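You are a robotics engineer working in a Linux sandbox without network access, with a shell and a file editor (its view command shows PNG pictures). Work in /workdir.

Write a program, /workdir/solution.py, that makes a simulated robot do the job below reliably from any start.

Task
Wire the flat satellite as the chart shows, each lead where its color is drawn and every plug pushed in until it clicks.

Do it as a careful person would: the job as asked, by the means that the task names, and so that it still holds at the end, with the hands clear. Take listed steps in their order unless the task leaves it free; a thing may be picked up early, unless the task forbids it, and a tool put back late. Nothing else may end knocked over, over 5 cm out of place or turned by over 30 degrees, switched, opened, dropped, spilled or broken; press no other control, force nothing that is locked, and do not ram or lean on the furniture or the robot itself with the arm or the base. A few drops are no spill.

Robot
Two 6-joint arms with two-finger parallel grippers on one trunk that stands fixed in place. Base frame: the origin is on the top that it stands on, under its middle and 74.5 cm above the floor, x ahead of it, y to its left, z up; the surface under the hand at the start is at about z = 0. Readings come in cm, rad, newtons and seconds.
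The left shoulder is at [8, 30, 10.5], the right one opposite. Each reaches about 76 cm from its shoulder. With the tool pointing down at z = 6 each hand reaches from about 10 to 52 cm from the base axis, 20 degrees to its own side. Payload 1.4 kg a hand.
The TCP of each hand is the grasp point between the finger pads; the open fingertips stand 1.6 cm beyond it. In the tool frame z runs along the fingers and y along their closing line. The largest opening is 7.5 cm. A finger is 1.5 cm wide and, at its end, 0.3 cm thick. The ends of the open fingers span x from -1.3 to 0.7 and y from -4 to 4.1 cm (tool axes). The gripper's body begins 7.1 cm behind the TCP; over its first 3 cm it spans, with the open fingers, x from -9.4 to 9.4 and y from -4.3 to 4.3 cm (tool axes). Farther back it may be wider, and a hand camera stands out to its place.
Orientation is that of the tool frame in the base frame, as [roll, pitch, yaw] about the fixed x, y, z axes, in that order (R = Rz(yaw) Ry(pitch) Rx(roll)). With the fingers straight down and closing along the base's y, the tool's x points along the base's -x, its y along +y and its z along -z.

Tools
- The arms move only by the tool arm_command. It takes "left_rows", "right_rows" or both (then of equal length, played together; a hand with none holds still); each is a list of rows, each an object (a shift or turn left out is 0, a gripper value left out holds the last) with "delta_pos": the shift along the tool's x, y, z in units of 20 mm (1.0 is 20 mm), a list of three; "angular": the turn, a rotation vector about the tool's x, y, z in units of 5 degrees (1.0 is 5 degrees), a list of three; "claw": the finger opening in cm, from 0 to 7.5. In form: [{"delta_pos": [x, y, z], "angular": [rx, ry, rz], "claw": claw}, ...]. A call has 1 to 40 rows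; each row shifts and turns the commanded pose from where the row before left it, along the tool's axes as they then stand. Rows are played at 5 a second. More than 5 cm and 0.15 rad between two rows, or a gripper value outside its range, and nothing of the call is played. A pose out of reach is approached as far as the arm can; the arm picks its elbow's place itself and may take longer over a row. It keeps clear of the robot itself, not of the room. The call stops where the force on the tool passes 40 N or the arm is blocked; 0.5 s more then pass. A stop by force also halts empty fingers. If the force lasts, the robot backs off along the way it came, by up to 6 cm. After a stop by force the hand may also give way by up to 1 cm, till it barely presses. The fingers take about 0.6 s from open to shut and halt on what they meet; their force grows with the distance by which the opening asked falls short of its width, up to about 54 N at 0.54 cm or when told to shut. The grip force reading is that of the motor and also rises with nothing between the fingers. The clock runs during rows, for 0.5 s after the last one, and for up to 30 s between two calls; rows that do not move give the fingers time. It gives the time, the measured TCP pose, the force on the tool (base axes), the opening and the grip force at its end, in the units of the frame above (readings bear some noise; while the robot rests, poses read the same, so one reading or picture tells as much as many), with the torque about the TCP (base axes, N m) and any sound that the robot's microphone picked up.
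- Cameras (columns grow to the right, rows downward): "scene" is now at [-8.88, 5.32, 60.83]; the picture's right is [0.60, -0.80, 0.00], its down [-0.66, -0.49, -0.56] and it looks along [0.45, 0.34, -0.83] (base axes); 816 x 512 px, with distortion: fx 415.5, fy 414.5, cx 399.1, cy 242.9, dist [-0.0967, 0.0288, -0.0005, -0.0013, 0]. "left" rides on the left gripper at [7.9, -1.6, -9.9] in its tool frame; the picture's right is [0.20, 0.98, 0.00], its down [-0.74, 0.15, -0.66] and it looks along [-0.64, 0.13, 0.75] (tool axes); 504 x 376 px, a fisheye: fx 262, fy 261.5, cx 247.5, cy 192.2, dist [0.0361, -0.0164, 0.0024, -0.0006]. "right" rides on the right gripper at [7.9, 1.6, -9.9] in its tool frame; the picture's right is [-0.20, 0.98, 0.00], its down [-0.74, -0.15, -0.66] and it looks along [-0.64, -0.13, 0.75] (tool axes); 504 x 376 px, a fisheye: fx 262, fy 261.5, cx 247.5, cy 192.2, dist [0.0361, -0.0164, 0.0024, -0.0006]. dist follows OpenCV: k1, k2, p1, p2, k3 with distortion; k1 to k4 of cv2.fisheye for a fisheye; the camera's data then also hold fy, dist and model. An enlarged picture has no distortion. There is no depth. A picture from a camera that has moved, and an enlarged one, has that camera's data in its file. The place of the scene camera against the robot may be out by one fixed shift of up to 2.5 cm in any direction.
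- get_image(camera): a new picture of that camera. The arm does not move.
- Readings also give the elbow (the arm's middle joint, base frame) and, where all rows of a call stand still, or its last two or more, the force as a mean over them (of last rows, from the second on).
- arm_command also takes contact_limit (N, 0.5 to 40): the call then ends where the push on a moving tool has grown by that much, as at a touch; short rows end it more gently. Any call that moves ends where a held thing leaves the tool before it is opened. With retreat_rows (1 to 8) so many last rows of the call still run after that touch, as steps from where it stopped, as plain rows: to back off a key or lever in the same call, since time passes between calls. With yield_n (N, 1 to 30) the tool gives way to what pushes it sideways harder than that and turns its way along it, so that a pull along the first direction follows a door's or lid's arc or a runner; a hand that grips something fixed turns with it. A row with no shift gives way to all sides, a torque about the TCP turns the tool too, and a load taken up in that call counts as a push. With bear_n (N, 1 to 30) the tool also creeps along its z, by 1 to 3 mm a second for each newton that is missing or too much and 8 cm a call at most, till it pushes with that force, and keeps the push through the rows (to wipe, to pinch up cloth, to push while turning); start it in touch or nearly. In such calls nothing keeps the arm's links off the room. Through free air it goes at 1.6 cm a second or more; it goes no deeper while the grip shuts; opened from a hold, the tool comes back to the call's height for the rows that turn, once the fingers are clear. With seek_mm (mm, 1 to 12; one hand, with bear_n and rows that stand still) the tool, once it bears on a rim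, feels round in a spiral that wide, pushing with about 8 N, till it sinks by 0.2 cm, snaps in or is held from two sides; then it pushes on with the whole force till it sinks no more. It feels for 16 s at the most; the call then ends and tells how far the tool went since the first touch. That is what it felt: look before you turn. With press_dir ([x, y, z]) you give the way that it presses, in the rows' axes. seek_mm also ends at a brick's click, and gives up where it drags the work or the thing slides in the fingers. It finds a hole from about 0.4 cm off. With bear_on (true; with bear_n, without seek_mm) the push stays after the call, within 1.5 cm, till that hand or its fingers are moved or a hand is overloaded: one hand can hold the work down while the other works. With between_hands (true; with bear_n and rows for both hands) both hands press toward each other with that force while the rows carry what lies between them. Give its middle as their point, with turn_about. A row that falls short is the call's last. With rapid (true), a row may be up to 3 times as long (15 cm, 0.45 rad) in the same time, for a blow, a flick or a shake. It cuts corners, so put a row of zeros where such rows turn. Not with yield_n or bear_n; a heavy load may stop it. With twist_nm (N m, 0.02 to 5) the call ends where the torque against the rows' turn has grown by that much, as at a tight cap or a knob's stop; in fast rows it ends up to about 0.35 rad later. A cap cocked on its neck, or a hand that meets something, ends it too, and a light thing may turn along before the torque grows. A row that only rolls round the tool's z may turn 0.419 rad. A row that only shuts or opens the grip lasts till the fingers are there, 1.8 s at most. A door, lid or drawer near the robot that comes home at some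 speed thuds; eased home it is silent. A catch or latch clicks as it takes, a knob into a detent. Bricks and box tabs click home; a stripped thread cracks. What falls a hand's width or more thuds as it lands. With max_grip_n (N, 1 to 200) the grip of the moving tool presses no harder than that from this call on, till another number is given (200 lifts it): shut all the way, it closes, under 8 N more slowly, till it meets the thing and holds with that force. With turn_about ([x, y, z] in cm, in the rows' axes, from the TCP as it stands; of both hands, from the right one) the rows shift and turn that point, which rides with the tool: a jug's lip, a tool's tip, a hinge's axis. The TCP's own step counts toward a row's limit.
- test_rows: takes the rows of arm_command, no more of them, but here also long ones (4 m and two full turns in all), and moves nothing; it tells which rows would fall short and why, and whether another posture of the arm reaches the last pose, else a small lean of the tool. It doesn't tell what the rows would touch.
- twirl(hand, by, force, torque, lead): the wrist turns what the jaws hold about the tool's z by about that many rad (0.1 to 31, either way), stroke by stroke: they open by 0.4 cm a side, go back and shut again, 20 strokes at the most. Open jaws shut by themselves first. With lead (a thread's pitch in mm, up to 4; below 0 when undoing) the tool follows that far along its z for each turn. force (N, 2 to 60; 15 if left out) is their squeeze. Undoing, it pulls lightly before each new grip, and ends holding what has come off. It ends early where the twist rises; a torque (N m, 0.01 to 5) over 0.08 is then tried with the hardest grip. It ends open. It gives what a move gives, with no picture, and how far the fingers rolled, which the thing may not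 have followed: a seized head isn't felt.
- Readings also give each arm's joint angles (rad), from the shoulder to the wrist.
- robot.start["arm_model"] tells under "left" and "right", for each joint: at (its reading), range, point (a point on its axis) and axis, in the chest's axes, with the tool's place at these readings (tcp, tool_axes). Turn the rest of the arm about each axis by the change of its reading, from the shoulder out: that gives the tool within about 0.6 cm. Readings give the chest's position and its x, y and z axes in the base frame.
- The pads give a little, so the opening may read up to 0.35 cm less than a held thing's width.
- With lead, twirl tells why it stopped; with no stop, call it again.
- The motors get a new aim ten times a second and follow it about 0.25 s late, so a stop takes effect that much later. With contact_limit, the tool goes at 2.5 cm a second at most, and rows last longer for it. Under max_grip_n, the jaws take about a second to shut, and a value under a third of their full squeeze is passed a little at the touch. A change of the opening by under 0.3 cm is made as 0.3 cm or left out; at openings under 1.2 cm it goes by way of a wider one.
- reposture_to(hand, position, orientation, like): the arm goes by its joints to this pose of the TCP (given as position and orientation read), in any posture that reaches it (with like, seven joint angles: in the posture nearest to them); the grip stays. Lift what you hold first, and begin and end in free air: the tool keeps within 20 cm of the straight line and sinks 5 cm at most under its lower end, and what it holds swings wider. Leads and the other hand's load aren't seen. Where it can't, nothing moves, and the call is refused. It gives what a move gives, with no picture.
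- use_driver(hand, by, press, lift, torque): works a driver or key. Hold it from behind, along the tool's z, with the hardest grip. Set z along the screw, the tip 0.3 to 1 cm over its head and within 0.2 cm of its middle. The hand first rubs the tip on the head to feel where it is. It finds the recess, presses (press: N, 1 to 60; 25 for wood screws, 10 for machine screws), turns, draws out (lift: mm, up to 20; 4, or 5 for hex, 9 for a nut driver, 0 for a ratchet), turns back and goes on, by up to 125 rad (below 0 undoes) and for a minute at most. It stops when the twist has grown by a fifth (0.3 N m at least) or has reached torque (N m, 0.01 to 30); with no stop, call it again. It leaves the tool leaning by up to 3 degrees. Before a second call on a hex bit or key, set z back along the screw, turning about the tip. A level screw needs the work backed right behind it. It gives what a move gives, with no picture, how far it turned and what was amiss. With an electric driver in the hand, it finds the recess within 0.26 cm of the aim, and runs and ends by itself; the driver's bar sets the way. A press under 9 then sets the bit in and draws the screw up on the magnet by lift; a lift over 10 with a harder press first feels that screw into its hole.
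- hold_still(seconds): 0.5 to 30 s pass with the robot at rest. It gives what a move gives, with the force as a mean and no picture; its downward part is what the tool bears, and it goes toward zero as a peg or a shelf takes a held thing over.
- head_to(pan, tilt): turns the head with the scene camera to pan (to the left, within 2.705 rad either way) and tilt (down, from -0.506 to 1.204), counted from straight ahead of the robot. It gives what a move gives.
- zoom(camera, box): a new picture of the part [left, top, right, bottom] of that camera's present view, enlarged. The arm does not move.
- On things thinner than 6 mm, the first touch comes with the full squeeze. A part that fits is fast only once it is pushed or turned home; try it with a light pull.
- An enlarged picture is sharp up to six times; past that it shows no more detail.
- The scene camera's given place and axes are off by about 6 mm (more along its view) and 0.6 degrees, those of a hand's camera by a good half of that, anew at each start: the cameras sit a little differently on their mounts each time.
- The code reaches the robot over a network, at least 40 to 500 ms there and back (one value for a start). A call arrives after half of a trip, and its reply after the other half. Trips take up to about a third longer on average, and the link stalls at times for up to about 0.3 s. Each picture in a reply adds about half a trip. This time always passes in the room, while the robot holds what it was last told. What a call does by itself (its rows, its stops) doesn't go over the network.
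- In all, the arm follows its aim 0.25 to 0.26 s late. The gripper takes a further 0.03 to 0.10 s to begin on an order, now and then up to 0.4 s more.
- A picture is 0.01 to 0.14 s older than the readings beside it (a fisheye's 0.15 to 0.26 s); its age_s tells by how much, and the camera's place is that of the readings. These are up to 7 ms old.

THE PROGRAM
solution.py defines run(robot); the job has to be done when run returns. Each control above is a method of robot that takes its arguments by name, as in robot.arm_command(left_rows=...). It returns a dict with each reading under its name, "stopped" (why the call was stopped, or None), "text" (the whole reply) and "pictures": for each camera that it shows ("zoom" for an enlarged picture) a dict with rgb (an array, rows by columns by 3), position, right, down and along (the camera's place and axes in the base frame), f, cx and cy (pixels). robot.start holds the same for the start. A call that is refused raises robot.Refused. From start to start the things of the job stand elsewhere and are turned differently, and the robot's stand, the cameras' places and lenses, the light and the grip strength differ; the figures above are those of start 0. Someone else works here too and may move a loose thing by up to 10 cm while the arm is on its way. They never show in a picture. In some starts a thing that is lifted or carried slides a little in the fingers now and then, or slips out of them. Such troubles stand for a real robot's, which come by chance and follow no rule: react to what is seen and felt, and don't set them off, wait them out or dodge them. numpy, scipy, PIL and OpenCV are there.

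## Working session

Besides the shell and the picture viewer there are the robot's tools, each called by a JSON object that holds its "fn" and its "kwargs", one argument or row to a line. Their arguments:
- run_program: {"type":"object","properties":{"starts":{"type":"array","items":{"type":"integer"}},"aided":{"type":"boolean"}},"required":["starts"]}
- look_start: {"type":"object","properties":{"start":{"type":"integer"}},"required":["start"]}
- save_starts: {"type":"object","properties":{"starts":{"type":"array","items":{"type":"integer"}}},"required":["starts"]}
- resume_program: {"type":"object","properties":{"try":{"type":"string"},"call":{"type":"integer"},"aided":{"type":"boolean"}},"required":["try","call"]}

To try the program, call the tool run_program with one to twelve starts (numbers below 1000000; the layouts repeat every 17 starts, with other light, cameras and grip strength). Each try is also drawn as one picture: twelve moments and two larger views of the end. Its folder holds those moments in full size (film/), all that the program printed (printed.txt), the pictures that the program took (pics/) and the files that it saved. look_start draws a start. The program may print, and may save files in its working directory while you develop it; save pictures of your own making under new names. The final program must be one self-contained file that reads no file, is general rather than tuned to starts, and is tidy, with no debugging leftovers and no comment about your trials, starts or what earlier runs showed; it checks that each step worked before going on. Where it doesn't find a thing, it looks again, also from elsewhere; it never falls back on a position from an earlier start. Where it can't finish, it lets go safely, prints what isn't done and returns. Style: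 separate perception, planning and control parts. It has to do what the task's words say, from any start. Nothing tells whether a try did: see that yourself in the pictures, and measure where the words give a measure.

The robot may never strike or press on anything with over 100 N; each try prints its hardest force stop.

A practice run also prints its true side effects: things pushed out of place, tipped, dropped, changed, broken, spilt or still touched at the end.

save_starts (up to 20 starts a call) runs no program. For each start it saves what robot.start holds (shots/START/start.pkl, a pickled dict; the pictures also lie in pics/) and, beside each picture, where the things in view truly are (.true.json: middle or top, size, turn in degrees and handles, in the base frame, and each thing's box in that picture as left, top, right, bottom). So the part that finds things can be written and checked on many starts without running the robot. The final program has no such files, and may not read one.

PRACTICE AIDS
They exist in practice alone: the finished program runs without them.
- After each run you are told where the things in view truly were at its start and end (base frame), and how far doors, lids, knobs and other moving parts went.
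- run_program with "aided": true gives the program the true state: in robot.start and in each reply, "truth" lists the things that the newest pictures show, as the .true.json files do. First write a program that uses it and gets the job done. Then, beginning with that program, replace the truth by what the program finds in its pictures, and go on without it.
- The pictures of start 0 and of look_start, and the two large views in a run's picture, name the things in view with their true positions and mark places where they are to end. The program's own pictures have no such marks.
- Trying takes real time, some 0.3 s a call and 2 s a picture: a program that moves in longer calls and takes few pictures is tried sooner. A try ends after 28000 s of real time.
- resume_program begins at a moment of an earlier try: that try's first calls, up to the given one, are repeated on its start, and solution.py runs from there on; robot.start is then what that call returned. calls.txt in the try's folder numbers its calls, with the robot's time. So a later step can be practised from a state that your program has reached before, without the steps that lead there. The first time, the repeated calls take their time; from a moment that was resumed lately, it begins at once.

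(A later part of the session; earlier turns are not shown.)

```bash
cd /workdir && cat src/a_geometry.py src/d_control.py
```

```text
"""Wires the flat satellite as its chart shows.

Each plug is picked up lying, tipped upright against the side of a box, steered over its socket by the
hand camera and pushed in until it clicks. Lengths are in cm, angles in rad, forces in N.
"""
import copy
import itertools
import re

import cv2
import numpy as np
from scipy.optimize import least_squares
from scipy.spatial.transform import Rotation

# ======================================================================================================
# The things of the job, and geometry
# ======================================================================================================

# Board frame: origin in the COMPUTER LINK socket on the lids, x to the back, y to the left.
# The sockets are listed as the chart draws them: back row, then front row, each from left to right.
SOCKETS = {
    'POWER BAT': (11.6, 15.5), 'POWER A': (11.6, 10.5), 'POWER B': (11.6, 5.5),
    'RADIO POWER': (11.6, -4.2), 'RADIO LINK': (11.6, -9.8), 'BATTERY OUT': (0, 14),
    'COMPUTER POWER': (0, 5), 'COMPUTER LINK': (0, 0), 'COMPUTER SUN': (0, -5), 'SENSOR OUT': (0, -13.5)}
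BOXES = {
    'POWER': (6.6, 14.0, 2.8, 18.2), 'RADIO': (6.6, 14.0, -13.0, -1.0), 'BATTERY': (-5.0, 2.4, 9.8, 18.2),
    'COMPUTER': (-5.0, 2.4, -7.7, 7.7), 'SENSOR': (-5.0, 2.4, -17.0, -10.0)}
LID_COLORS = {'POWER': (190, 125, 35), 'RADIO': (200, 200, 205), 'BATTERY': (40, 130, 135),
              'COMPUTER': (45, 45, 48), 'SENSOR': (110, 112, 120)}
LID_Z, RING_RADIUS = 3.6, 1.05
PLATE, PLATE_Z = (-6.4, 15.5, -18.4, 19.4), 0.6
BOARD_AREA = (-7.0, 16.0, -19.0, 20.0)
CHART_FOOT, CHART_LEAN, CHART_HEIGHT, CHART_HALF_WIDTH = 16.0, 0.6, 27.0, 22.0

# Plug frame: origin in the middle of the colored body, z toward the pin.
BODY_R, BODY_END, PIN_R, PIN_END = 0.74, 1.3, 0.395, 2.3
RELIEF_R, RELIEF_END = (0.43, 0.29), -2.3
# Hue range in degrees and least saturation of each lead color.
HUES = {'red': (-14, 10.5, 0.45), 'orange': (11, 25, 0.45), 'yellow': (38, 60, 0.45),
        'green': (112, 160, 0.33), 'blue': (203, 235, 0.42)}

# One finger near its end, in the tool frame; y counts outward from its pad.
FINGER = np.array([[0.6, 0, 1.6], [-0.5, 0, 1.6], [-2.7, 0, -1], [0.6, 0, -1],
                   [0.6, 0.24, 1.6], [-0.5, 0.24, 1.6], [-2.7, 0.8, -1], [0.6, 0.75, -1]])
UP = np.array([0.0, 0.0, 1.0])
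DOWN = np.diag([-1.0, 1.0, -1.0])


def unit(v):
    return np.asarray(v, float) / np.linalg.norm(v)


def rotv(v):
    return cv2.Rodrigues(np.asarray(v, float))[0]


def rvec(R):
    return Rotation.from_matrix(R).as_rotvec()


def Rx(a):
    return rotv([a, 0, 0])


def Ry(a):
    return rotv([0, a, 0])


def Rz(a):
    return rotv([0, 0, a])


def heading(v):
    return np.arctan2(v[1], v[0])


def wrap(angle):
    return (angle + np.pi) % (2 * np.pi) - np.pi


class Pose:
    """A frame; `a @ b` takes a pose or points given in it to the outer frame."""

    def __init__(self, p, R=np.eye(3)):
        self.p, self.R = np.array(p, float), np.array(R, float)

    def __matmul__(self, other):
        if isinstance(other, Pose):
            return Pose(self.p + self.R @ other.p, self.R @ other.R)
        return np.asarray(other, float) @ self.R.T + self.p

    def inv(self):
        return Pose(-self.R.T @ self.p, self.R.T)

    def moved(self, shift):
        return Pose(self.p + shift, self.R)

    def toward(self, other, share):
        return Pose(self.p + share * (other.p - self.p), self.R @ rotv(share * rvec(self.R.T @ other.R)))

    def apart(self, other):
        """Distance and angle to another pose."""
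        return np.linalg.norm(self.p - other.p), np.linalg.norm(rvec(self.R.T @ other.R))


def plug_pose(middle, yaw, rise=0.0):
    """A plug whose pin points along the yaw, and above the level by the rise."""
    return Pose(middle, Rz(yaw) @ Ry(np.pi / 2 - rise))


def underside(plug):
    """Height of a plug's lowest point."""
    rise = plug.R[2, 2]
    rims = ((PIN_END, PIN_R), (BODY_END, BODY_R), (-BODY_END, BODY_R))
    return plug.p[2] + min(z * rise - radius * np.sqrt(1 - rise ** 2) for z, radius in rims)


def socket_point(name, height=0.0):
    return np.array([*SOCKETS[name], height])


class Kinematics:
    """One arm, from the robot's own model of it. A joint truly stands at its reading plus its offset."""
    JOINTS = [0, 1, 3, 4, 5, 6]
    STIFFNESS = np.array([8000, 8000, 8000, 1000, 1000, 1000])  # N cm per rad

    def __init__(self, model, chest):
        self.at, self.range, axes, points = (np.array(model[key])[self.JOINTS] for key in ('at', 'range', 'axis', 'point'))
        self.axes, self.points = axes / np.linalg.norm(axes, axis=1, keepdims=True), points + chest
        self.tool = Pose(np.add(model['tcp'], chest), Rotation.from_matrix(np.transpose(model['tool_axes'])).as_matrix())
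        base, shoulder, elbow, bend, side, roll = self.points
        wrist = side + self.axes[4] * ((roll - side) @ self.axes[4])
        self.sign, self.base = np.sign(self.axes[0, 2]), base[:2]
        self.shoulder = np.array([np.linalg.norm((shoulder - base)[:2]), shoulder[2]])
        self.lengths = np.linalg.norm([elbow - shoulder, bend - elbow, wrist - bend], axis=1)
        forearm = (bend - elbow) @ Rz(self.sign * self.at[0])
        self.crook = self.at[1] + self.at[2] - np.arctan2(forearm[0], forearm[2])
        self.wrist = self.tool.inv() @ wrist
        self.offsets = np.zeros(6)

    def pose(self, joints):
        pose = self.tool
        for point, axis, angle in zip(self.points[::-1], self.axes[::-1], (joints - self.at)[::-1]):
            turn = rotv(axis * angle)
            pose = Pose(point - turn @ point, turn) @ pose
        return pose

    def joints(self, pose):
        """Joint angles for a tool pose, limits aside; NaN where it is too far."""
        wrist = pose @ self.wrist
        azimuth = heading(wrist[:2] - self.base)
        R = Rz(-azimuth) @ pose.R
        pitch, side = np.arctan2(R[0, 2], R[2, 2]) % (2 * np.pi), np.arcsin(np.clip(R[1, 2], -1, 1))
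        roll = heading((Ry(pitch - np.pi) @ Rx(side) @ DOWN).T @ R[:, 0])
        upper, fore, link = self.lengths
        out, up = [np.linalg.norm(wrist[:2] - self.base), wrist[2]] - self.shoulder - link * np.array([np.sin(pitch), np.cos(pitch)])
        cosine = (out ** 2 + up ** 2 - upper ** 2 - fore ** 2) / (2 * upper * fore)
        bend = np.arccos(cosine) if abs(cosine) < 0.98 else np.nan
        shoulder = np.arctan2(out, up) - np.arctan2(fore * np.sin(bend), upper + fore * np.cos(bend))
        elbow = bend + self.crook
        return np.array([self.sign * azimuth, shoulder, elbow, pitch - shoulder - elbow, np.pi / 2 - self.sign * side, self.sign * roll])

    def lead_for(self, joints, point, force):
        """How far the command must lead the joints for this point of the tool to press with that force."""
        here = self.pose(joints) @ point
        return np.array([(self.pose(joints + step) @ point - here) @ force for step in 1e-4 * np.eye(6)]) / 1e-4 / self.STIFFNESS

    def margin(self, joints):
        """How far the true joints are from their nearest limit."""
        low, high = self.range.T + self.offsets
        return np.nan_to_num(np.min([joints - low, high - joints]), nan=-1.0)

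    def upper_arm(self, joints):
        """Shoulder and elbow."""
        out, up = self.shoulder[:, None] + np.outer([np.sin(joints[1]), np.cos(joints[1])], [0, self.lengths[0]])
        azimuth = self.sign * joints[0]
        return np.c_[self.base + np.outer(out, [np.cos(azimuth), np.sin(azimuth)]), up]


# ======================================================================================================
# Control
# ======================================================================================================

FULL_GRIP, LIGHT_GRIP = 200, 4


class Setback(Exception):
    """A step did not work."""


class Link:
    """The robot with its latest readings."""

    def __init__(self, robot):
        self.robot, self.readings = robot, dict(robot.start)

    def call(self, control, **arguments):
        try:
            reply = getattr(self.robot, control)(**arguments)
        except self.robot.Refused as refusal:
            raise Setback(f'{control} was refused: {refusal}') from None
        self.readings.update(reply)
        return reply

    def picture(self, camera):
        return View(self.call('get_image', camera=camera)['pictures'][camera])

    def zoom(self, camera, view, point, half_height):
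        """Enlarged picture round a point, for a camera that stands as in the view."""
        half = half_height * view.size / view.size[1]
        middle = np.clip(view.project(point), half, view.size - half)
        box = [int(round(edge)) for edge in (*(middle - half), *(middle + half))]
        return View(self.call('zoom', camera=camera, box=box)['pictures']['zoom'])


class Head:
    """The scene camera."""

    def __init__(self, link):
        self.link, self.shift = link, np.zeros(3)

    def true(self, view):
        return view.at(view.pose.moved(self.shift))

    def look_at(self, point):
        sight = point - np.array([-8.0, 3.0, 60.0])
        tilt = np.arctan2(-sight[2], np.linalg.norm(sight[:2]))
        self.link.call('head_to', pan=float(heading(sight)), tilt=float(min(tilt, 1.2)))
        return self.true(self.link.picture('scene'))

    def zoom(self, view, point, half_height):
        return self.true(self.link.zoom('scene', view, point, half_height))


class Arm:
    """One arm with its hand and camera. Poses and joints are the true ones, as far as they are known."""
    CREEP = np.array([0.02, 0.012, 0.02, 0.02, 0.03, 0.035])  # more than each joint's play from friction

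    def __init__(self, link, side):
        self.link, self.side = link, side
        self.kin = Kinematics(link.readings['arm_model'][side], np.array(link.readings['chest position']))
        self.aim = self.kin.joints(self.read_pose())
        self.camera = View(link.readings['pictures'][side]).within(self.read_pose())
        self.mount, self.sights, self.heard = np.zeros(3), [], ''

    def reading(self, name):
        return self.link.readings[f'{self.side}_{name}']

    def read_pose(self):
        return Pose(self.reading('position'), Rotation.from_euler('xyz', self.reading('orientation')).as_matrix())

    def joints(self):
        joints = self.kin.joints(self.read_pose())
        return np.where(np.isnan(joints), np.array(self.reading('joint angles'))[Kinematics.JOINTS], joints) + self.kin.offsets

    def tool(self):
        return self.kin.pose(self.joints())

    def lag(self):
        """How far the command leads the joints."""
        return self.aim + self.kin.offsets - self.joints()

    def holds_plug(self):
        return 1.1 < self.reading('width') < 1.65

    def in_tool(self, view):
        return view.within(self.read_pose() @ Pose(self.mount))

    def picture(self):
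        """A picture from the hand, in the tool frame."""
        return self.in_tool(self.link.picture(self.side))

    def close_up(self, point=(0, 0, 2.0)):
        """An enlarged picture round a point near the fingertips, in the tool frame."""
        return self.in_tool(self.link.zoom(self.side, self.camera, point, 70))

    def command(self, rows, **options):
        """Plays the rows; gives the number of the row that fell short, if one did."""
        reply = self.link.call('arm_command', **{f'{self.side}_rows': rows}, **options)
        self.heard += reply.get('heard') or ''
        if reply['stopped']:
            self.aim = self.joints() - self.kin.offsets
            raise Setback(f"the {self.side} arm {reply['stopped']}")
        short = re.search(r'out of reach.*?row (\d+)', reply['text'])
        return short and int(short[1])

    def play(self, stops, opening):
        """Commands the joints through these stops, one row each."""
        poses = [self.kin.pose(joints) for joints in stops]
        changes = [a.inv() @ b for a, b in zip(poses, poses[1:])]
        rows = [{'delta_pos': (change.p / 2).tolist(), 'angular': (np.degrees(rvec(change.R)) / 5).tolist()} for change in changes]
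        if opening is not None:
            rows[0]['claw'] = opening
        short = self.command(rows)
        self.aim = stops[-1]
        if short:
            self.aim = np.clip(self.joints() - self.kin.offsets, *np.sort(stops[short - 1:short + 1], axis=0))
            if self.kin.pose(self.aim).apart(poses[-1])[0] > 1.2:
                raise Setback(f'the {self.side} arm fell short')

    def move(self, path, step=3.5, opening=None):
        """Commands the joints through the path, easing in and out, by about `step` cm a row."""
        if any(joints is None or np.isnan(joints).any() for joints in path):
            raise Setback('a pose is out of reach')
        low, high = self.kin.range.T
        corners = [self.aim, *(np.clip(joints - self.kin.offsets, low + 0.025, high - 0.025) for joints in path)]
        fine = np.concatenate([np.linspace(a, b, 6, endpoint=False) for a, b in zip(corners, corners[1:])] + [corners[-1:]])
        poses = [self.kin.pose(joints) for joints in fine]
        way = np.cumsum([0] + [max(np.divide(a.apart(b), (step, min(0.06 * step, 0.125)))) + 1e-9 for a, b in zip(poses, poses[1:])])
        count = int(np.ceil(way[-1] + 1.0))
        strides = np.minimum(1, 0.5 * np.minimum(np.arange(count) + 1, count - np.arange(count)))
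        marks = np.r_[0, np.cumsum(strides) * way[-1] / strides.sum(), way[-1]]
        stops = np.array([np.interp(marks, way, angles) for angles in fine.T]).T
        for first in range(0, len(stops) - 1, 40):
            self.play(stops[first:first + 41], opening)
        note('move', self)

    def settle(self):
        """In free air, where the joints are close to their command: puts right what is believed of that."""
        if np.abs(self.lag()).max() > 0.045:
            note('resync', np.degrees(self.lag()))
            self.aim = self.joints() - self.kin.offsets

    def follow(self, poses, step):
        """Takes the tool through the poses, leading the joints by as much as they trail now."""
        lead = np.clip(self.lag(), -0.12, 0.12)
        self.move([self.kin.joints(pose) + lead for pose in poses], step)

    def steer(self, pose, tolerance, tries=3, step=1.5):
        """Brings the tool to the pose by its readings."""
        for _ in range(tries):
            self.follow([pose], step)
            if self.tool().apart(pose)[0] < tolerance:
                break

    def creep(self, pose, lead):
        """Comes down on the pose with every joint moving one way, so that friction holds each back by the same
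        amount each time; `lead` makes up for that."""
        joints = self.kin.joints(pose)
        above = self.kin.joints(pose.moved(0.8 * UP)) - joints
        ways = np.where([0, 1, 1, 1, 0, 0], np.sign(above), -1)
        self.move([joints + lead + above + ways * self.CREEP, joints + lead], step=0.5)
        return joints - self.joints()

    def press(self, pose, point, lead, force):
        """Commands the pose with the joints leading so that this point of the tool bears straight down with that force."""
        joints = self.kin.joints(pose)
        self.move([joints + lead + self.kin.lead_for(joints, point, -force * UP)], step=0.25 if abs(force) < 3 else 0.6)

    def grip(self, force):
        self.command([{'claw': 0.0}] * 5, max_grip_n=force)

    def open(self, opening):
        self.command([{'claw': opening}] * 3, max_grip_n=FULL_GRIP)
```

```bash
cd /workdir && sed -n 1,270p src/b_perception.py
```

```text
# ======================================================================================================
# Perception
# ======================================================================================================

class View:
    """A picture with its camera."""

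    def __init__(self, picture):
        self.rgb = np.ascontiguousarray(picture['rgb'])
        axes = np.array([picture[key] for key in ('right', 'down', 'along')], float).T
        self.pose = Pose(picture['position'], Rotation.from_matrix(axes).as_matrix())
        self.f = np.array([picture['f'], picture.get('fy', picture['f'])], float)
        self.c = np.array([picture['cx'], picture['cy']], float)
        self.model, self.dist = picture.get('model'), np.array(picture.get('dist', []), float)
        self.size = np.array(self.rgb.shape[1::-1])

    def at(self, pose):
        other = copy.copy(self)
        other.pose = pose
        return other

    def within(self, frame):
        """The same view, with its camera given in that frame."""
        return self.at(frame.inv() @ self.pose)

    def project(self, points):
        local = (np.asarray(points, float) - self.pose.p) @ self.pose.R
        xy, z = local[..., :2], local[..., 2:]
        if self.model == 'fisheye':
            r = np.linalg.norm(xy, axis=-1, keepdims=True) + 1e-9
            angle = np.minimum(np.arctan2(r, z), 1.6)
            return self.c + self.f * xy / r * angle * np.polyval(np.r_[self.dist[::-1], 1], angle ** 2)
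        xy = np.clip(xy / np.maximum(z, 1e-3), -2, 2)
        if self.model:
            k1, k2, p1, p2, k3 = self.dist
            x, y = xy[..., 0], xy[..., 1]
            r2 = x * x + y * y
            gain = 1 + r2 * (k1 + r2 * (k2 + r2 * k3))
            xy = np.stack([x * gain + 2 * p1 * x * y + p2 * (r2 + 2 * x * x), y * gain + p1 * (r2 + 2 * y * y) + 2 * p2 * x * y], -1)
        return self.c + self.f * xy

    def rays(self, pixels):
        pixels = np.asarray(pixels, float)
        flat = ((pixels - self.c) / self.f).reshape(-1, 1, 2)
        if self.model == 'fisheye':
            flat = cv2.fisheye.undistortPoints(flat, np.eye(3), self.dist)
        elif self.model:
            flat = cv2.undistortPoints(flat, np.eye(3), self.dist)
        rays = np.concatenate([flat.reshape(pixels.shape), np.ones(pixels.shape[:-1] + (1,))], -1) @ self.pose.R.T
        return rays / np.linalg.norm(rays, axis=-1, keepdims=True)

    def on_plane(self, pixels, z):
        rays = self.rays(pixels)
        return self.pose.p + rays * (z - self.pose.p[2]) / np.minimum(rays[..., 2:], -1e-3)

    def shows(self, pixels, margin=0):
        return np.all((pixels >= margin) & (pixels <= self.size - 1 - margin), axis=-1)

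    def top_view(self, area, scale, z=0.0):
        """The plane at height z, x along the rows and y along the columns; also where it is in the picture."""
        x, y = np.meshgrid(np.arange(area[0], area[1], 1 / scale), np.arange(area[2], area[3], 1 / scale), indexing='ij')
        pixels = self.project(np.stack([x, y, np.full_like(x, z)], -1))
        return sample(self.rgb, pixels), self.shows(pixels)


def sample(image, pixels):
    flat = np.asarray(pixels, np.float32).reshape(-1, pixels.shape[-2], 2)
    values = cv2.remap(image, flat, None, cv2.INTER_LINEAR, borderMode=cv2.BORDER_REPLICATE)
    return values.reshape(pixels.shape[:-1] + image.shape[2:])


def blur(image, sigma):
    return cv2.GaussianBlur(image, (0, 0), sigma)


def ramp(value, low, high):
    return np.clip((value - low) / (high - low), 0, 1)


def tones(rgb):
    """Brightness and two color differences, on a compressed scale."""
    v = np.log(rgb.astype(np.float32) + 25)
    return np.stack([v.mean(-1), v[..., 0] - v[..., 2], v[..., 1] - (v[..., 0] + v[..., 2]) / 2], -1)


def color_match(rgb, color):
    hue, saturation, value = np.moveaxis(cv2.cvtColor(rgb.astype(np.float32) / 255, cv2.COLOR_RGB2HSV), -1, 0)
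    low, high, least = HUES[color]
    off = np.abs((hue - (low + high) / 2 + 180) % 360 - 180) - (high - low) / 2
    return (ramp(-off, -2, 2) * ramp(saturation, least - 0.1, least + 0.05) * ramp(value, 0.03, 0.07)).astype(np.float32)


def darkness(rgb):
    value = rgb.max(-1).astype(np.float32)
    return ramp(value / np.percentile(value, 80), 0.65, 0.35)


def subpixel_peak(score):
    """Row and column of the highest score, and that score; 0 where it lies on the rim."""
    _, peak, _, (col, row) = cv2.minMaxLoc(score)
    at = np.array([row, col], float)
    if not (0 < row < score.shape[0] - 1 and 0 < col < score.shape[1] - 1):
        return at, 0.0
    for k, (a, b, c) in enumerate((score[row - 1:row + 2, col], score[row, col - 1:col + 2])):
        at[k] += 0.5 * (a - c) / min(a - 2 * b + c, -1e-9)
    return at, peak


def thick_spots(match):
    """Pixels in the middle of the patches of a color and the patches' half widths there, thickest first."""
    mask = cv2.morphologyEx((match > 0.5).astype(np.uint8), cv2.MORPH_CLOSE, np.ones((3, 3), np.uint8))
    half = blur(cv2.distanceTransform(mask, cv2.DIST_L2, 5), 1.0)
    rows, cols = np.nonzero((half >= cv2.dilate(half, np.ones((5, 5), np.uint8))) & (half > 1.5))
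    order = np.argsort(-half[rows, cols])
    return np.c_[cols, rows][order].astype(float), half[rows, cols][order] + 0.3


# ------------------------------------------------------------------------------------------ the board

def find_board(view):
    """Rough pose of the board in a wide picture, and how well it matches."""
    scale, area = 3, (0, 80, -45, 65)
    top = tones(blur(view.top_view(area, scale, LID_Z)[0], 0.6))
    x, y = np.meshgrid(np.arange(-10, 19, 1 / scale), np.arange(-22, 23, 1 / scale), indexing='ij')
    sight = view.pose.p - view.on_plane(view.c, LID_Z)
    best = (None, 0.0)
    for yaw in np.radians(np.arange(-30, 31, 2)):
        u, v, _ = np.moveaxis(np.stack([x, y, 0 * x], -1) @ Rz(yaw), -1, 0)
        drawn = np.full(x.shape + (3,), 135, np.uint8)
        for depth, shade in ((3.0, 0.7), (1.5, 0.7), (0.0, 1.0)):
            du, dv, _ = depth * sight / sight[2] @ Rz(yaw)
            for name, (x0, x1, y0, y1) in BOXES.items():
                drawn[(u - du > x0) & (u - du < x1) & (v - dv > y0) & (v - dv < y1)] = shade * np.array(LID_COLORS[name])
        mask = ((u > -8) & (u < 15) & (v > -18) & (v < 19)).astype(np.float32)
        score = np.nan_to_num(cv2.matchTemplate(top, tones(drawn), cv2.TM_CCOEFF_NORMED, mask=mask), posinf=0)
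        _, peak, _, (col, row) = cv2.minMaxLoc(score)
        if peak > best[1]:
            best = (Pose([area[0] + row / scale + 10, area[2] + col / scale + 22, LID_Z], Rz(yaw)), peak)
    return best


def find_ring(view, xy, reach):
    """Middle of the socket's ring near xy and how clear it is, for a view in the board frame."""
    scale, half = 20, 1.5
    top, seen = view.top_view(np.repeat(xy, 2) + np.array([-1, 1, -1, 1]) * (half + reach), scale)
    if seen.mean() < 0.9:
        return None, 0.0
    gx, gy = np.gradient(blur(tones(top), 1.0), axis=(0, 1))
    xx, cross, yy = (gx * gx).sum(-1), (gx * gy).sum(-1), (gy * gy).sum(-1)
    edges = (np.stack([xx - yy, 2 * cross], -1) / (xx + yy + 1e-4)[..., None]).astype(np.float32)
    u, v = np.meshgrid(*[np.arange(-half, half + 1e-6, 1 / scale)] * 2, indexing='ij')
    r, angle = np.hypot(u, v), np.arctan2(v, u)
    weight = np.exp(-((r - RING_RADIUS) / 0.06) ** 2) + np.exp(-((r - 0.48) / 0.08) ** 2)
    ring = (np.stack([np.cos(2 * angle), np.sin(2 * angle)], -1) * (weight / weight.sum())[..., None]).astype(np.float32)
    at, peak = subpixel_peak(cv2.matchTemplate(edges, ring, cv2.TM_CCORR))
    return np.array(xy) - reach + at / scale, peak


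def resect(view, points, pixels, prior, turn_sd):
    """The view moved so that the points fall on the pixels, held lightly to the prior pose; also the misses in cm."""
    points, pixels = np.array(points), np.array(pixels)
    cm = np.linalg.norm(points - view.pose.p, axis=1)[:, None] / view.f

    def placed(x):
        return view.at(Pose(prior.p + x[:3], rotv(x[3:]) @ prior.R))

    def misses(x):
        return (placed(x).project(points) - pixels) * cm

    x = np.r_[view.pose.p - prior.p, rvec(view.pose.R @ prior.R.T)]
    spread = np.repeat([3.0, turn_sd], 3)
    for soft in (0.2, 0.03):
        x = least_squares(lambda x: np.r_[misses(x).ravel(), 0.02 * x / spread], x, loss='cauchy', f_scale=soft, x_scale=spread).x
    return placed(x), np.linalg.norm(misses(x), axis=1)


def fit_rings(view, board):
    """Exact pose of the bare board in an enlarged scene picture, and the number of rings that agree."""
    seen = view.within(board)
    prior = seen.pose
    for reach in (1.6, 0.3, 0.2):
        rings = [(xy, *find_ring(seen, xy, reach)) for xy in SOCKETS.values()]
        pairs = [(np.r_[xy, 0], seen.project(np.r_[at, 0])) for xy, at, score in rings if score > 0.35]
        if len(pairs) < 6:
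            return None, 0
        seen, miss = resect(seen, *zip(*pairs), prior, turn_sd=0.015)
    return view.pose @ seen.pose.inv(), int((miss < 0.06).sum())


class BoardMap:
    """Top view of the lids, by whose lettering any later picture is placed against the board."""

    def __init__(self, view, board):
        self.maps = {scale: self.flatten(view.within(board), 0, scale)[0] for scale in (6, 16)}
        spots = [(x, y) for x0, x1, y0, y1 in BOXES.values() for x in (x0 + 1.3, x0 + 3.0, x1 - 2.4, x1 - 1.3)
                 for y in np.linspace(y0 + 1.3, y1 - 1.3, int((y1 - y0) / 1.5))]
        self.spots = [spot for spot in spots if np.ptp(self.maps[16][self.window(spot, 16, 16)]) > 0.3]

    @staticmethod
    def flatten(view, pad, scale):
        top, seen = view.top_view(np.array(BOARD_AREA) + np.array([-1, 1, -1, 1]) * pad / scale, 2 * scale)
        return blur(tones(top)[..., 0], 1.6)[::2, ::2].copy(), seen[::2, ::2]

    @staticmethod
    def window(spot, scale, half, pad=0):
        i, j = np.round((np.array(spot) - BOARD_AREA[::2]) * scale).astype(int)
        return np.s_[i - half:i + half + 2 * pad + 1, j - half:j + half + 2 * pad + 1]

    def matches(self, view, scale, half, reach):
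        """For each spot in view: its place, and how well it matches at each shift."""
        pad, half = round(reach * scale), round(half * scale)
        top, seen = self.flatten(view, pad, scale)
        for spot in self.spots:
            window = self.window(spot, scale, half, pad)
            valid = cv2.erode(seen[window].astype(np.uint8), np.ones((2 * half + 1,) * 2, np.uint8))[half:-half, half:-half]
            if valid.any():
                patch = self.maps[scale][self.window(spot, scale, half)]
                yield np.r_[np.round(np.array(spot) * scale) / scale, 0], cv2.matchTemplate(top[window], patch, cv2.TM_CCOEFF_NORMED) * valid

    def locate(self, view, guess, reach):
        """Pose of the board in the frame that the view is given in, and the number of spots that agree."""
        seen = view.within(guess)
        prior = seen.pose
        votes = [blur(cv2.dilate(np.maximum(score - 0.5, 0) ** 2, np.ones((3, 3))), 1.5) for _, score in self.matches(seen, 6, 1.6, reach)]
        if len(votes) < 6:
            return None, 0
        seen = seen.at(prior.moved(np.r_[round(reach * 6) - subpixel_peak(sum(votes))[0], 0] / 6))
        for scale, half, near in ((6, 1.5, 1.0), (6, 1.5, 0.7), (16, 1.1, 0.3), (16, 1.1, 0.2)):
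            peaks = [(point, *subpixel_peak(score)) for point, score in self.matches(seen, scale, half, near)]
            pairs = [(point, seen.project(point + np.r_[at - round(near * scale), 0] / scale)) for point, at, peak in peaks if peak > 0.7]
            if len(pairs) < 6:
                return None, 0
            seen, miss = resect(seen, *zip(*pairs), prior, turn_sd=0.06)
        return view.pose @ seen.pose.inv(), int((miss < 0.04).sum())


# ------------------------------------------------------------------------------------------ the chart

def chart_pose(board, aside=0.0):
    """The chart's face: origin in the middle of its foot, x up the face, y to the left, z toward the reader."""
    return board @ Pose([CHART_FOOT, aside, -LID_Z], Ry(CHART_LEAN - np.pi / 2))


def read_chart(view, board):
    """The two sockets of each color, from the dots at the ends of its line, and how far the chart stands
    to the left of the board; None if the dots are not all plain."""
    scale, area = 10, (2, 32, -35, 35)
    face = blur(view.within(chart_pose(board)).top_view(area, scale)[0], 1.0)
    paper = np.median(face[:200, 250:450].reshape(-1, 3), axis=0)
    face = np.clip(face * (paper.mean() / paper * [1.03, 1, 0.95]) ** 0.7, 0, 255)
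    choices = []
    for color in HUES:
        dots = []
        for pixel, half in zip(*thick_spots(color_match(face, color))):
            dot = pixel[::-1] / scale + area[::2]
            if 0.6 < half / scale < 1.5 and all(np.linalg.norm(dot - other[:2]) > 3 for other in dots):
                dots.append((*dot, color))
        choices.append(list(itertools.combinations(dots[:3], 2)))
    places, best = np.array(list(SOCKETS.values())), (1.5, None)
    for pairs in itertools.product(*choices):
        dots = sorted(sum(pairs, ()), reverse=True)
        dots = [dot for row in (dots[:5], dots[5:]) for dot in sorted(row, key=lambda dot: -dot[1])]
        drawn = np.array([[up, left, 1] for up, left, _ in dots])
        miss = np.abs(drawn @ np.linalg.lstsq(drawn, places, rcond=None)[0] - places).max()
        if miss < best[0]:
            wiring = {color: [name for name, dot in zip(SOCKETS, dots) if dot[2] == color] for color in HUES}
            best = (miss, (wiring, drawn[:, 1].mean() - places[:, 1].mean()))
    return best[1]
```

```bash
cd /workdir && sed -n 270,520p src/b_perception.py; cat src/z_debug.py
```

```text
    return best[1]


# ------------------------------------------------------------------------------------ plugs and fingers

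class Outline:
    """Points on a thing's outline in its own frame, each with the way along the outline, the way out, and its part."""

    def __init__(self, pieces):
        rows = [np.broadcast_arrays(*piece[:3], np.full(3, piece[3])) for piece in pieces]
        self.points, self.along, self.out, part = (np.concatenate(column) for column in zip(*rows))
        self.part = part[:, 0]

    def seen(self, view):
        """Pixels and outward unit normals, for a view in the thing's frame."""
        pixels = view.project(self.points)
        along = view.project(self.points + 0.01 * self.along) - pixels
        normal = along[:, ::-1] * [1, -1] / (np.linalg.norm(along, axis=1, keepdims=True) + 1e-9)
        return pixels, normal * np.sign(((view.project(self.points + 0.01 * self.out) - pixels) * normal).sum(1, keepdims=True))


def find_edges(tone, likeness, pixels, normal, part, reach):
    """How far along each normal the part ends, in pixels, and how clearly."""
    steps, rows = np.arange(-reach - 2.5, reach + 2.6, 0.5), np.arange(len(pixels))
    at = pixels[:, None] + steps[:, None] * normal[:, None]
    tone, like = sample(tone, at), sample(likeness, at)[rows, :, part]
    slope = np.linalg.norm(tone[:, 5:-3] - tone[:, 3:-5], axis=-1)
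    score = np.sqrt(slope) * like[:, :-8] * (1 - 0.7 * like[:, 8:]) * np.exp(-0.5 * (steps[4:-4] / reach) ** 2)
    k = score.argmax(1).clip(2, slope.shape[1] - 3)
    k = k + np.array([slope[rows, k + d] for d in (-1, 0, 1)]).argmax(0) - 1
    a, b, c = (slope[rows, k + d] for d in (-1, 0, 1))
    offset = steps[4:-4][k] + 0.5 * np.clip(0.5 * (a - c) / np.minimum(a - 2 * b + c, -1e-6), -1, 1)
    return offset, ramp(score.max(1), 0.03, 0.2)


def robust_loss(z, plain):
    """Cauchy loss and its derivatives, but plain squares for the last few terms."""
    rho = np.array([np.log1p(z), 1 / (1 + z), -1 / (1 + z) ** 2])
    rho[:, -plain:] = z[-plain:], np.ones(plain), np.zeros(plain)
    return rho


def fit_outline(view, outline_from, place, spread, likeness, reaches, usable=None):
    """The pose place(x) whose outline lies on the picture's edges, x held to 0 within the spread;
    also the share of each part's outline that was found."""
    tone, x = blur(tones(view.rgb), 0.8), np.zeros(len(spread))
    for reach in reaches:
        seen = view.within(place(x))
        outline, scale = outline_from(seen.pose.p), view.f[0] / np.linalg.norm(seen.pose.p)
        pixels, normal = outline.seen(seen)
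        offset, weight = find_edges(tone, likeness, pixels, normal, outline.part, max(2.0, round(reach * scale)))
        free = view.shows(pixels, 3) & (usable(pixels) if usable else True)
        noise = 0.5 + 0.015 * scale

        def misses(x):
            return (((view.project(place(x) @ outline.points) - pixels) * normal).sum(1) - offset) / noise

        x = least_squares(lambda x: np.r_[misses(x) * weight * free, x / spread], x, x_scale=spread, max_nfev=30,
                          f_scale=max(1, 0.25 * reach * scale / noise), loss=lambda z: robust_loss(z, len(spread))).x
    found = (np.abs(misses(x)) < 1.5) * weight
    parts = [free & (outline.part == k) for k in range(likeness.shape[2])]
    return place(x), np.array([found[part].sum() / max(5, part.sum()) for part in parts])


def finger_corners(opening, side):
    return (FINGER + [0, opening / 2, 0]) * [1, side, 1]


def finger_outline(eye, opening):
    pieces = []
    for side in (-1, 1):
        corners = finger_corners(opening, side)
        flat = (corners - eye)[:, :2] / (corners - eye)[:, 2:]
        hull = corners[cv2.convexHull(flat.astype(np.float32) * 1000, returnPoints=False)[:, 0]]
        for a, b in zip(hull, np.roll(hull, 1, 0)):
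            if max(a[2], b[2]) > 1:
                points = np.linspace(a, b, 12)[1:-1]
                pieces.append((points[points[:, 2] > -0.5], unit(b - a), unit((a + b) / 2 - corners.mean(0)), 0))
    return Outline(pieces)


def find_fingers(view, opening):
    """Shift of the fingers from their nominal place and the share of their outline found, for a view in the tool frame."""
    outline = finger_outline(view.pose.p, opening)
    normal, light = outline.seen(view)[1], blur(tones(view.rgb)[..., 0], 1.0)
    grid = np.stack(np.meshgrid(*[np.arange(-0.9, 0.91, 0.1)] * 3), -1).reshape(-1, 3)
    pixels = view.project(outline.points + grid[:, None])
    step = np.clip(sample(light, pixels + 1.5 * normal) - sample(light, pixels - 1.5 * normal), -0.3, 0.3)
    first = grid[step.mean(1).argmax()]
    likeness = np.dstack([0.3 + 0.7 * darkness(blur(view.rgb, 0.8))] * 2)
    pose, found = fit_outline(view, lambda eye: finger_outline(eye, opening), lambda x: Pose(first + x), np.full(3, 0.3), likeness, (0.15, 0.1))
    return pose.p, found[0]


def finger_test(view, opening):
    """Test for pixels that no finger covers, for a view in the tool frame."""
    mask = np.zeros(view.rgb.shape[:2], np.uint8)
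    for side in (-1, 1):
        corners = finger_corners(opening, side)
        corners = np.r_[corners, corners[[2, 3, 6, 7]] + np.array([[-2, 0, -2], [0, 0, -2]] * 2)]
        cv2.fillConvexPoly(mask, cv2.convexHull(np.int32(view.project(corners).round())), 1)
    size = int(view.f[0] / 90) | 1
    mask = cv2.dilate(mask, np.ones((size, size), np.uint8)).astype(np.float32)
    return lambda pixels: sample(mask, pixels) < 0.5


def plug_outline(eye):
    """Outline of a plug's body (part 0), pin (1) and strain relief (2) as seen from the eye."""
    far = np.hypot(eye[0], eye[1]) + 1e-9
    u = np.array([eye[0], eye[1], 0]) / far
    v, pieces = np.cross(UP, u), []

    def radial(angle):
        return np.multiply.outer(np.cos(angle), u) + np.multiply.outer(np.sin(angle), v)

    def sides(z0, z1, r0, r1, count, part):
        t = np.linspace(0, 1, count)[:, None]
        for sign in (-1, 1):
            way = radial(sign * np.arccos(min(r0 / far, 1)))
            pieces.append(((z0 + t * (z1 - z0)) * UP + (r0 + t * (r1 - r0)) * way, UP, way, part))

    def arc(height, radius, angles, end, part):
        pieces.append((height * UP + radius * radial(angles), radial(angles + np.pi / 2), end * UP, part))

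    near, hidden = np.linspace(-1.13, 1.13, 13), 0.8 * BODY_R * abs(eye[2]) / far
    sides(-1.1, 1.2, BODY_R, BODY_R, 14, 0)
    sides(BODY_END + 0.1 + min(hidden, 0.8) * (eye[2] < 0), PIN_END - 0.1, PIN_R, PIN_R, 4, 1)
    sides(-BODY_END - 0.2 - min(hidden, 0.6) * (eye[2] > 0), RELIEF_END + 0.1, RELIEF_R[0] - 0.03, RELIEF_R[1] + 0.015, 4, 2)
    arc(PIN_END - 0.05, PIN_R, near[1::2] + np.pi * (eye[2] > PIN_END), 1, 1)
    for end, root in ((1, PIN_R), (-1, RELIEF_R[0])):
        arc(end * BODY_END, root if end * eye[2] > BODY_END else BODY_R, near, end, 0)
    return Outline(pieces)


def plug_likeness(rgb, color):
    """For each pixel, how like it is to a plug's body, pin and strain relief."""
    rgb = blur(rgb, 0.8)
    match = color_match(rgb, color)
    return np.stack([match, 0.6 * (1 - 0.7 * match), darkness(rgb) * (1 - match)], -1).astype(np.float32)


def best_plug(view, poses, shifts, likeness, usable=None):
    """Of these poses, each tried with these shifts in its own frame, the one that looks most like a plug; also its score."""
    best = (None, -1.0)
    for pose in poses:
        seen = view.within(pose)
        outline = plug_outline(seen.pose.p)
        step = max(1.0, 0.15 * view.f[0] / np.linalg.norm(seen.pose.p)) * outline.seen(seen)[1]
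        pixels = seen.project(outline.points + shifts[:, None])
        inside, outside = (sample(likeness, pixels + sign * step)[:, np.arange(len(step)), outline.part] for sign in (-1, 1))
        gain = (inside - 0.7 * outside - 0.3) * np.array([1, 0.5, 0.7])[outline.part]
        score = (gain * view.shows(pixels) * (usable(pixels) if usable else 1)).mean(1)
        ends = sample(likeness, seen.project(np.outer([-3.3, -2.8, -2.0, 2.0, 2.8, 3.3], UP) + shifts[:, None]))
        score += 0.03 * (ends[..., 0] @ [1, 1, 0, -1, -1, -1] + ends[..., 2] @ [0, 0, 2, -1, 0, 0])
        if score.max() > best[1]:
            best = (Pose(pose @ shifts[score.argmax()], pose.R), score.max())
    return best


def find_held_plug(view, color, opening, angles):
    """Pose of the plug between the fingers and the shares of its outline found, for a view in the tool frame."""
    likeness, usable = plug_likeness(view.rgb, color), finger_test(view, opening)
    shifts = np.array([(x, 0, z) for x in np.arange(-1.2, 1.21, 0.15) for z in np.arange(-1.5, 2.2, 0.15)])
    first, _ = best_plug(view, [Pose([-0.3, 0, 0.7], Ry(angle)) for angle in np.arange(*angles, 0.08)], shifts, likeness, usable)
    return fit_outline(view, plug_outline, lambda x: Pose(first.p + x[:3], Rx(x[3]) @ Ry(x[4]) @ first.R),
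                       np.array([0.6, 0.15, 0.6, 0.04, 0.2]), likeness, (0.2, 0.12, 0.07), usable)


def resting_on(board, plug, eye):
    """The plug moved along the line of sight till it touches the lids."""
    ray = unit(plug.p - eye)
    return plug.moved(np.clip(-underside(board.inv() @ plug) / (ray @ board.R[:, 2]), -0.7, 0.7) * ray)


def find_loose_plugs(view, color, room, usable=None):
    """The plugs of a color that lie about, clearest first, each with its score."""
    likeness = plug_likeness(view.rgb, color)
    shifts = np.array([(0, y, z) for y in (-0.2, 0, 0.2) for z in np.arange(-0.9, 0.91, 0.15)])
    tried, plugs = [room.board @ socket_point(name, BODY_END) for name, seated in room.seated.items() if seated == color], []
    for pixel, half in zip(*thick_spots(likeness[..., 0])):
        ray = view.rays(pixel)
        middle = room.resting_point(view.pose.p, ray)
        if (middle is None or len(tried) > 8 or not 0.38 < half * np.linalg.norm(middle - view.pose.p) / view.f[0] < 1.4
                or any(np.linalg.norm(np.cross(point - view.pose.p, ray)) < 1.3 for point in tried)):
            continue
        tried.append(middle)
        first, score = best_plug(view, [plug_pose(middle, yaw) for yaw in np.arange(0, 2 * np.pi, 0.2)], shifts, likeness, usable)
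        if score < 0.12:
            continue
        across = unit(np.cross(ray, UP))
        axes = np.array([across, np.cross(ray, across), ray])
        plug, found = fit_outline(view, plug_outline, lambda x: plug_pose(first.p + x[:3] @ axes, heading(first.R[:, 2]) + x[3], x[4]),
                                  np.array([0.5, 0.5, 0.4, 0.3, 0.08]), likeness, (0.25, 0.15, 0.1), usable)
        if found[0] > 0.45 and all(np.linalg.norm(plug.p - other.p) > 1.2 for other, _ in plugs):
            plugs.append((plug, score))
    return sorted(plugs, key=lambda plug: -plug[1])


def find_cable(view, color):
    """Points on the table where the picture shows this lead's color."""
    rows, cols = np.nonzero(color_match(view.rgb, color) > 0.5)
    return view.on_plane(np.c_[cols, rows][::4], 0.3) if len(rows) else np.empty((0, 3))


def refine_plug(view, color, guess, usable):
    """Exact pose of a lying plug in an enlarged picture, and the shares of its outline found."""
    likeness, yaw, ray = plug_likeness(view.rgb, color), heading(guess.R[:, 2]), unit(guess.p - view.pose.p)
    shifts = np.array([(0, y, z) for y in np.arange(-0.45, 0.46, 0.15) for z in np.arange(-0.6, 0.61, 0.2)])
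    poses = [plug_pose(guess.p + depth * ray, yaw + turn, rise) for depth in (-0.6, 0.6) for turn in (-0.15, 0, 0.15) for rise in (0.3, 0, -0.3, -0.6)]
    first, _ = best_plug(view, poses, shifts, likeness, usable)
    yaw, rise = heading(first.R[:, 2]), np.arcsin(first.R[2, 2])
    return fit_outline(view, plug_outline, lambda x: plug_pose(first.p + x[:3], yaw + x[3], rise + x[4]),
                       np.array([0.7, 0.7, 0.7, 0.2, 0.3]), likeness, (0.3, 0.2, 0.12, 0.07), usable)


def look_into_socket(view, socket, color):
    """How far the plug in this socket stands proud of its seat, for a view in the board frame; None if none is there."""
    likeness = plug_likeness(view.rgb, color) * np.float32([1, 0, 1])
    shifts = np.array(list(itertools.product((-0.1, 0, 0.1), (-0.1, 0, 0.1), np.arange(-0.8, 0.11, 0.1))))
    first, score = best_plug(view, [Pose(socket_point(socket, BODY_END), DOWN)], shifts, likeness)
    if score < 0:
        return None
    plug, _ = fit_outline(view, plug_outline, lambda x: Pose(socket_point(socket, first.p[2]) + x, DOWN),
                          np.array([0.03, 0.03, 0.3]), likeness, (0.2, 0.12, 0.08))
    return plug.p[2] - BODY_END


# ---------------------------------------------------------------------------------------- calibration

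def fit_arm(kin, sights, board, board_sd):
    """The arm's joint offsets and the board's pose that best explain the sights, which are pairs of joint
    readings and the tool's pose in the board frame as the hand camera saw it."""
    def board_at(x):
        return Pose([board.p[0] + x[6], board.p[1] + x[7], LID_Z], Rz(heading(board.R[:, 0]) + x[8]))

    spread = np.r_[np.full(6, 0.04), board_sd, board_sd, board_sd / 100]

    def misses(x):
        pairs = [(board_at(x) @ seen, kin.pose(joints + x[:6])) for joints, seen in sights]
        return np.concatenate([np.r_[(a.p - b.p) / 0.15, rvec(a.R @ b.R.T) / 0.008] for a, b in pairs] + [x / spread])

    x = least_squares(misses, np.r_[kin.offsets, 0, 0, 0], x_scale=spread, f_scale=2.0, loss=lambda z: robust_loss(z, 9)).x
    return x[:6], board_at(x)


# ---------------------------------------------------------------- development logging
import pickle, time, traceback, os
np.set_printoptions(precision=2, suppress=True, linewidth=250)
DBG = {'calls': 0, 'link': None, 'truth': [], 'moves': [], 'job': None, 't0': time.time()}
RESUME = None
STOP_AFTER = None
MAX_REAL = None
MAX_BEGINS = None
LOOK = None
SCRIPT = None
class Done(Exception): pass
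import builtins
def print(*a, **k):
    with open('log.txt', 'a') as f: builtins.print(*a, file=f)
    if str(a[0]).lstrip().startswith(('With ', 'While', 'Not done', 'All leads', 'END', 'Traceback')): builtins.print(str(a[0]).strip()[:110], *a[1:])
def _pack(o):
    if isinstance(o, Link): return ('@link',)
    if type(o).__name__ in globals() and isinstance(globals()[type(o).__name__], type) and hasattr(o, '__dict__'): return ('@obj', type(o).__name__, _pack(o.__dict__))
    if isinstance(o, dict): return {k: _pack(v) for k, v in o.items()}
    if isinstance(o, (list, tuple)): return type(o)(_pack(v) for v in o)
    return o
def _unpack(o, link):
    if isinstance(o, tuple) and o and isinstance(o[0], str) and o[0] == '@link': return link
    if isinstance(o, tuple) and o and isinstance(o[0], str) and o[0] == '@obj':
        x = object.__new__(globals()[o[1]]); x.__dict__.update(_unpack(o[2], link)); return x
    if isinstance(o, dict): return {k: _unpack(v, link) for k, v in o.items()}
    if isinstance(o, (list, tuple)): return type(o)(_unpack(v, link) for v in o)
    return o
def _true(color, near):
    ts = [t for t in DBG['truth'] if t['name'] == color + ' plug']
    return min(ts, key=lambda t: np.linalg.norm(np.array(t['centre']) - near)) if ts else None
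def _ts(color, near):
    t = _true(color, near)
    return f" TRUE {t['centre']} yaw {t['yaw']-90:.0f} tilt {t['tilt']}" if t else ''
def note(kind, *a):
    t = f"{DBG['link'].readings['time_s']:.0f}s #{DBG['calls']}"
    if kind == 'move':
        arm = a[0]; DBG['moves'].append((arm.side, arm.aim.copy(), arm.joints() - arm.kin.offsets)); return
    if kind == 'begin':
        pickle.dump((_pack(a[2]), DBG['calls'], {k: v for k, v in DBG['link'].readings.items() if k != 'pictures'}), open(f"ck{DBG['calls']}.pkl", 'wb')); pickle.dump(DBG['moves'], open('moves.pkl', 'wb'))
        print(t, '=========', a[0], a[1], 'real %.0f' % (time.time() - DBG['t0']), flush=True)
        DBG['begins'] = DBG.get('begins', 0) + 1
        if MAX_REAL and time.time() - DBG['t0'] > MAX_REAL or MAX_BEGINS and DBG['begins'] > MAX_BEGINS + len(a[2].room.seated): raise Done
        if STOP_AFTER is not None and len(a[2].room.seated) >= STOP_AFTER: raise Done
    elif kind == 'sight':
        arm, board, spots = a; B = board and arm.tool() @ board; G = DBG['job'].room.board
        print(t, 'sight', spots, *((B @ (G.inv() @ arm.tool().p) - arm.tool().p, np.degrees(rvec(B.R @ G.R.T))) if B else ()))
    elif kind in ('hand sees', 'head sees'):
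        print(t, kind, a[0], *[f"{p.p} yaw {np.degrees(heading(p.R[:, 2])):.0f} s{s:.2f}" + _ts(a[0], p.p) + ';' for p, s in a[1]], '' if a[1] else [x['centre'] for x in DBG['truth'] if x['name'] == a[0] + ' plug'])
    elif kind == 'down': print(t, 'down err', a[0].tool().p - a[1].p, 'held', a[2].p, 'th %.0f' % np.degrees(plug_angle(a[2])), 'F', a[0].reading('force'))
    elif kind == 'refine': print(t, 'refine', a[1].p, 'd', a[1].p - a[2].p, 'yaw %.0f rise %.0f' % (np.degrees(heading(a[1].R[:, 2])), np.degrees(np.arcsin(a[1].R[2, 2]))), a[3], _ts(a[0], a[1].p))
    elif kind == 'held':
        W = a[3].tool() @ a[1]
        print(t, 'held', a[1].p, 'th %.1f' % np.degrees(plug_angle(a[1])), a[2], 'w', a[3].reading('width'), 'at', W.p, 'tilt %.0f' % np.degrees(np.arccos(-W.R[2, 2])) + _ts(a[0], W.p))
    elif kind == 'tip': print(t, ' tip err', a[0].tool().p - a[1].p, 'lag', np.degrees(a[0].lag()).round(1), 'w', a[0].reading('width'))
    elif kind == 'look':
        if LOOK:
            job = a[0]; job.head.look_at(job.left.tool().p * [1, 1, 0] + [0, 0, 14])
            print(t, 'look', job.left.tool().p, [(x['name'][0], x['centre'], x['yaw'] - 90, x['tilt']) for x in DBG['truth'] if x['name'].endswith('plug') and x['tilt'] > 5 or x['name'] == a[1] + ' plug'])
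    elif kind == 'push': print(t, ' push', a[0], 'F', *a[1:])
    elif kind in ('before push', 'missed'):
        print(t, kind, _ts(a[0], a[2].tool().p))
    else: print(t, kind, *a)
_call = Link.call
def _logged(self, control, **arguments):
    DBG['calls'] += 1; DBG['link'] = self
    reply = _call(self, control, **arguments)
    if reply.get('truth'):
        DBG['truth'] = reply['truth']
        for x in reply['truth']:
            if x['name'].endswith('plug') and x['tilt'] < 12 and x['centre'][2] < 5.5:
                key = (x['name'], round(x['centre'][0] / 2), round(x['centre'][1] / 2)); old = DBG.setdefault('z', {}).get(key); DBG['z'][key] = x['centre'][2]
                if old is not None and x['centre'][2] > old + 0.05: print('   RAISED #%d' % DBG['calls'], x['name'], x['centre'])
    if reply.get('heard') and 'snap' not in reply['heard']: print('   heard', reply['heard'])
    extra = [l for l in reply['text'].split('\n') if control == 'arm_command' and not l.startswith(('left_', 'right_', 'chest', 'head', 'time_s', 'heard')) and 'joints allow' not in l and 'stops so far' not in l]
    if extra: print('   #%d' % DBG['calls'], extra)
    return reply
Link.call = _logged
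_init = Job.__init__
def _job(self, robot):
    _init(self, robot); DBG['job'] = self; DBG['link'] = self.link
Job.__init__ = _job
_run = run
def run(robot):
    try:
        if RESUME:
            link = Link(robot); state, DBG['calls'], old = pickle.load(open(RESUME, 'rb')); link.readings = {**old, **link.readings}
            job = DBG['job'] = _unpack(state, link); DBG['link'] = link; job.wire_all()
        elif SCRIPT:
            job = Job(robot); job.prepare(); globals()[SCRIPT](job)
        else: _run(robot)
    except Done: pass
    except Exception: traceback.print_exc(); print(traceback.format_exc())
    print('\n' * 3 + 'END seated', len(DBG['job'].room.seated), 'real %.0f' % (time.time() - DBG['t0']))

def t_orange(job):
    job.attempt('orange', job.connect, 'orange')
    if job.room.anchor('orange') is not None: job.attempt('orange', job.lay_anew, 'orange')
    job.wire('orange')
    job.attempt('orange', job.press_home, 'COMPUTER POWER')
    job.plugs_from_hand(job.left, 'red')
    job.inspect()
```

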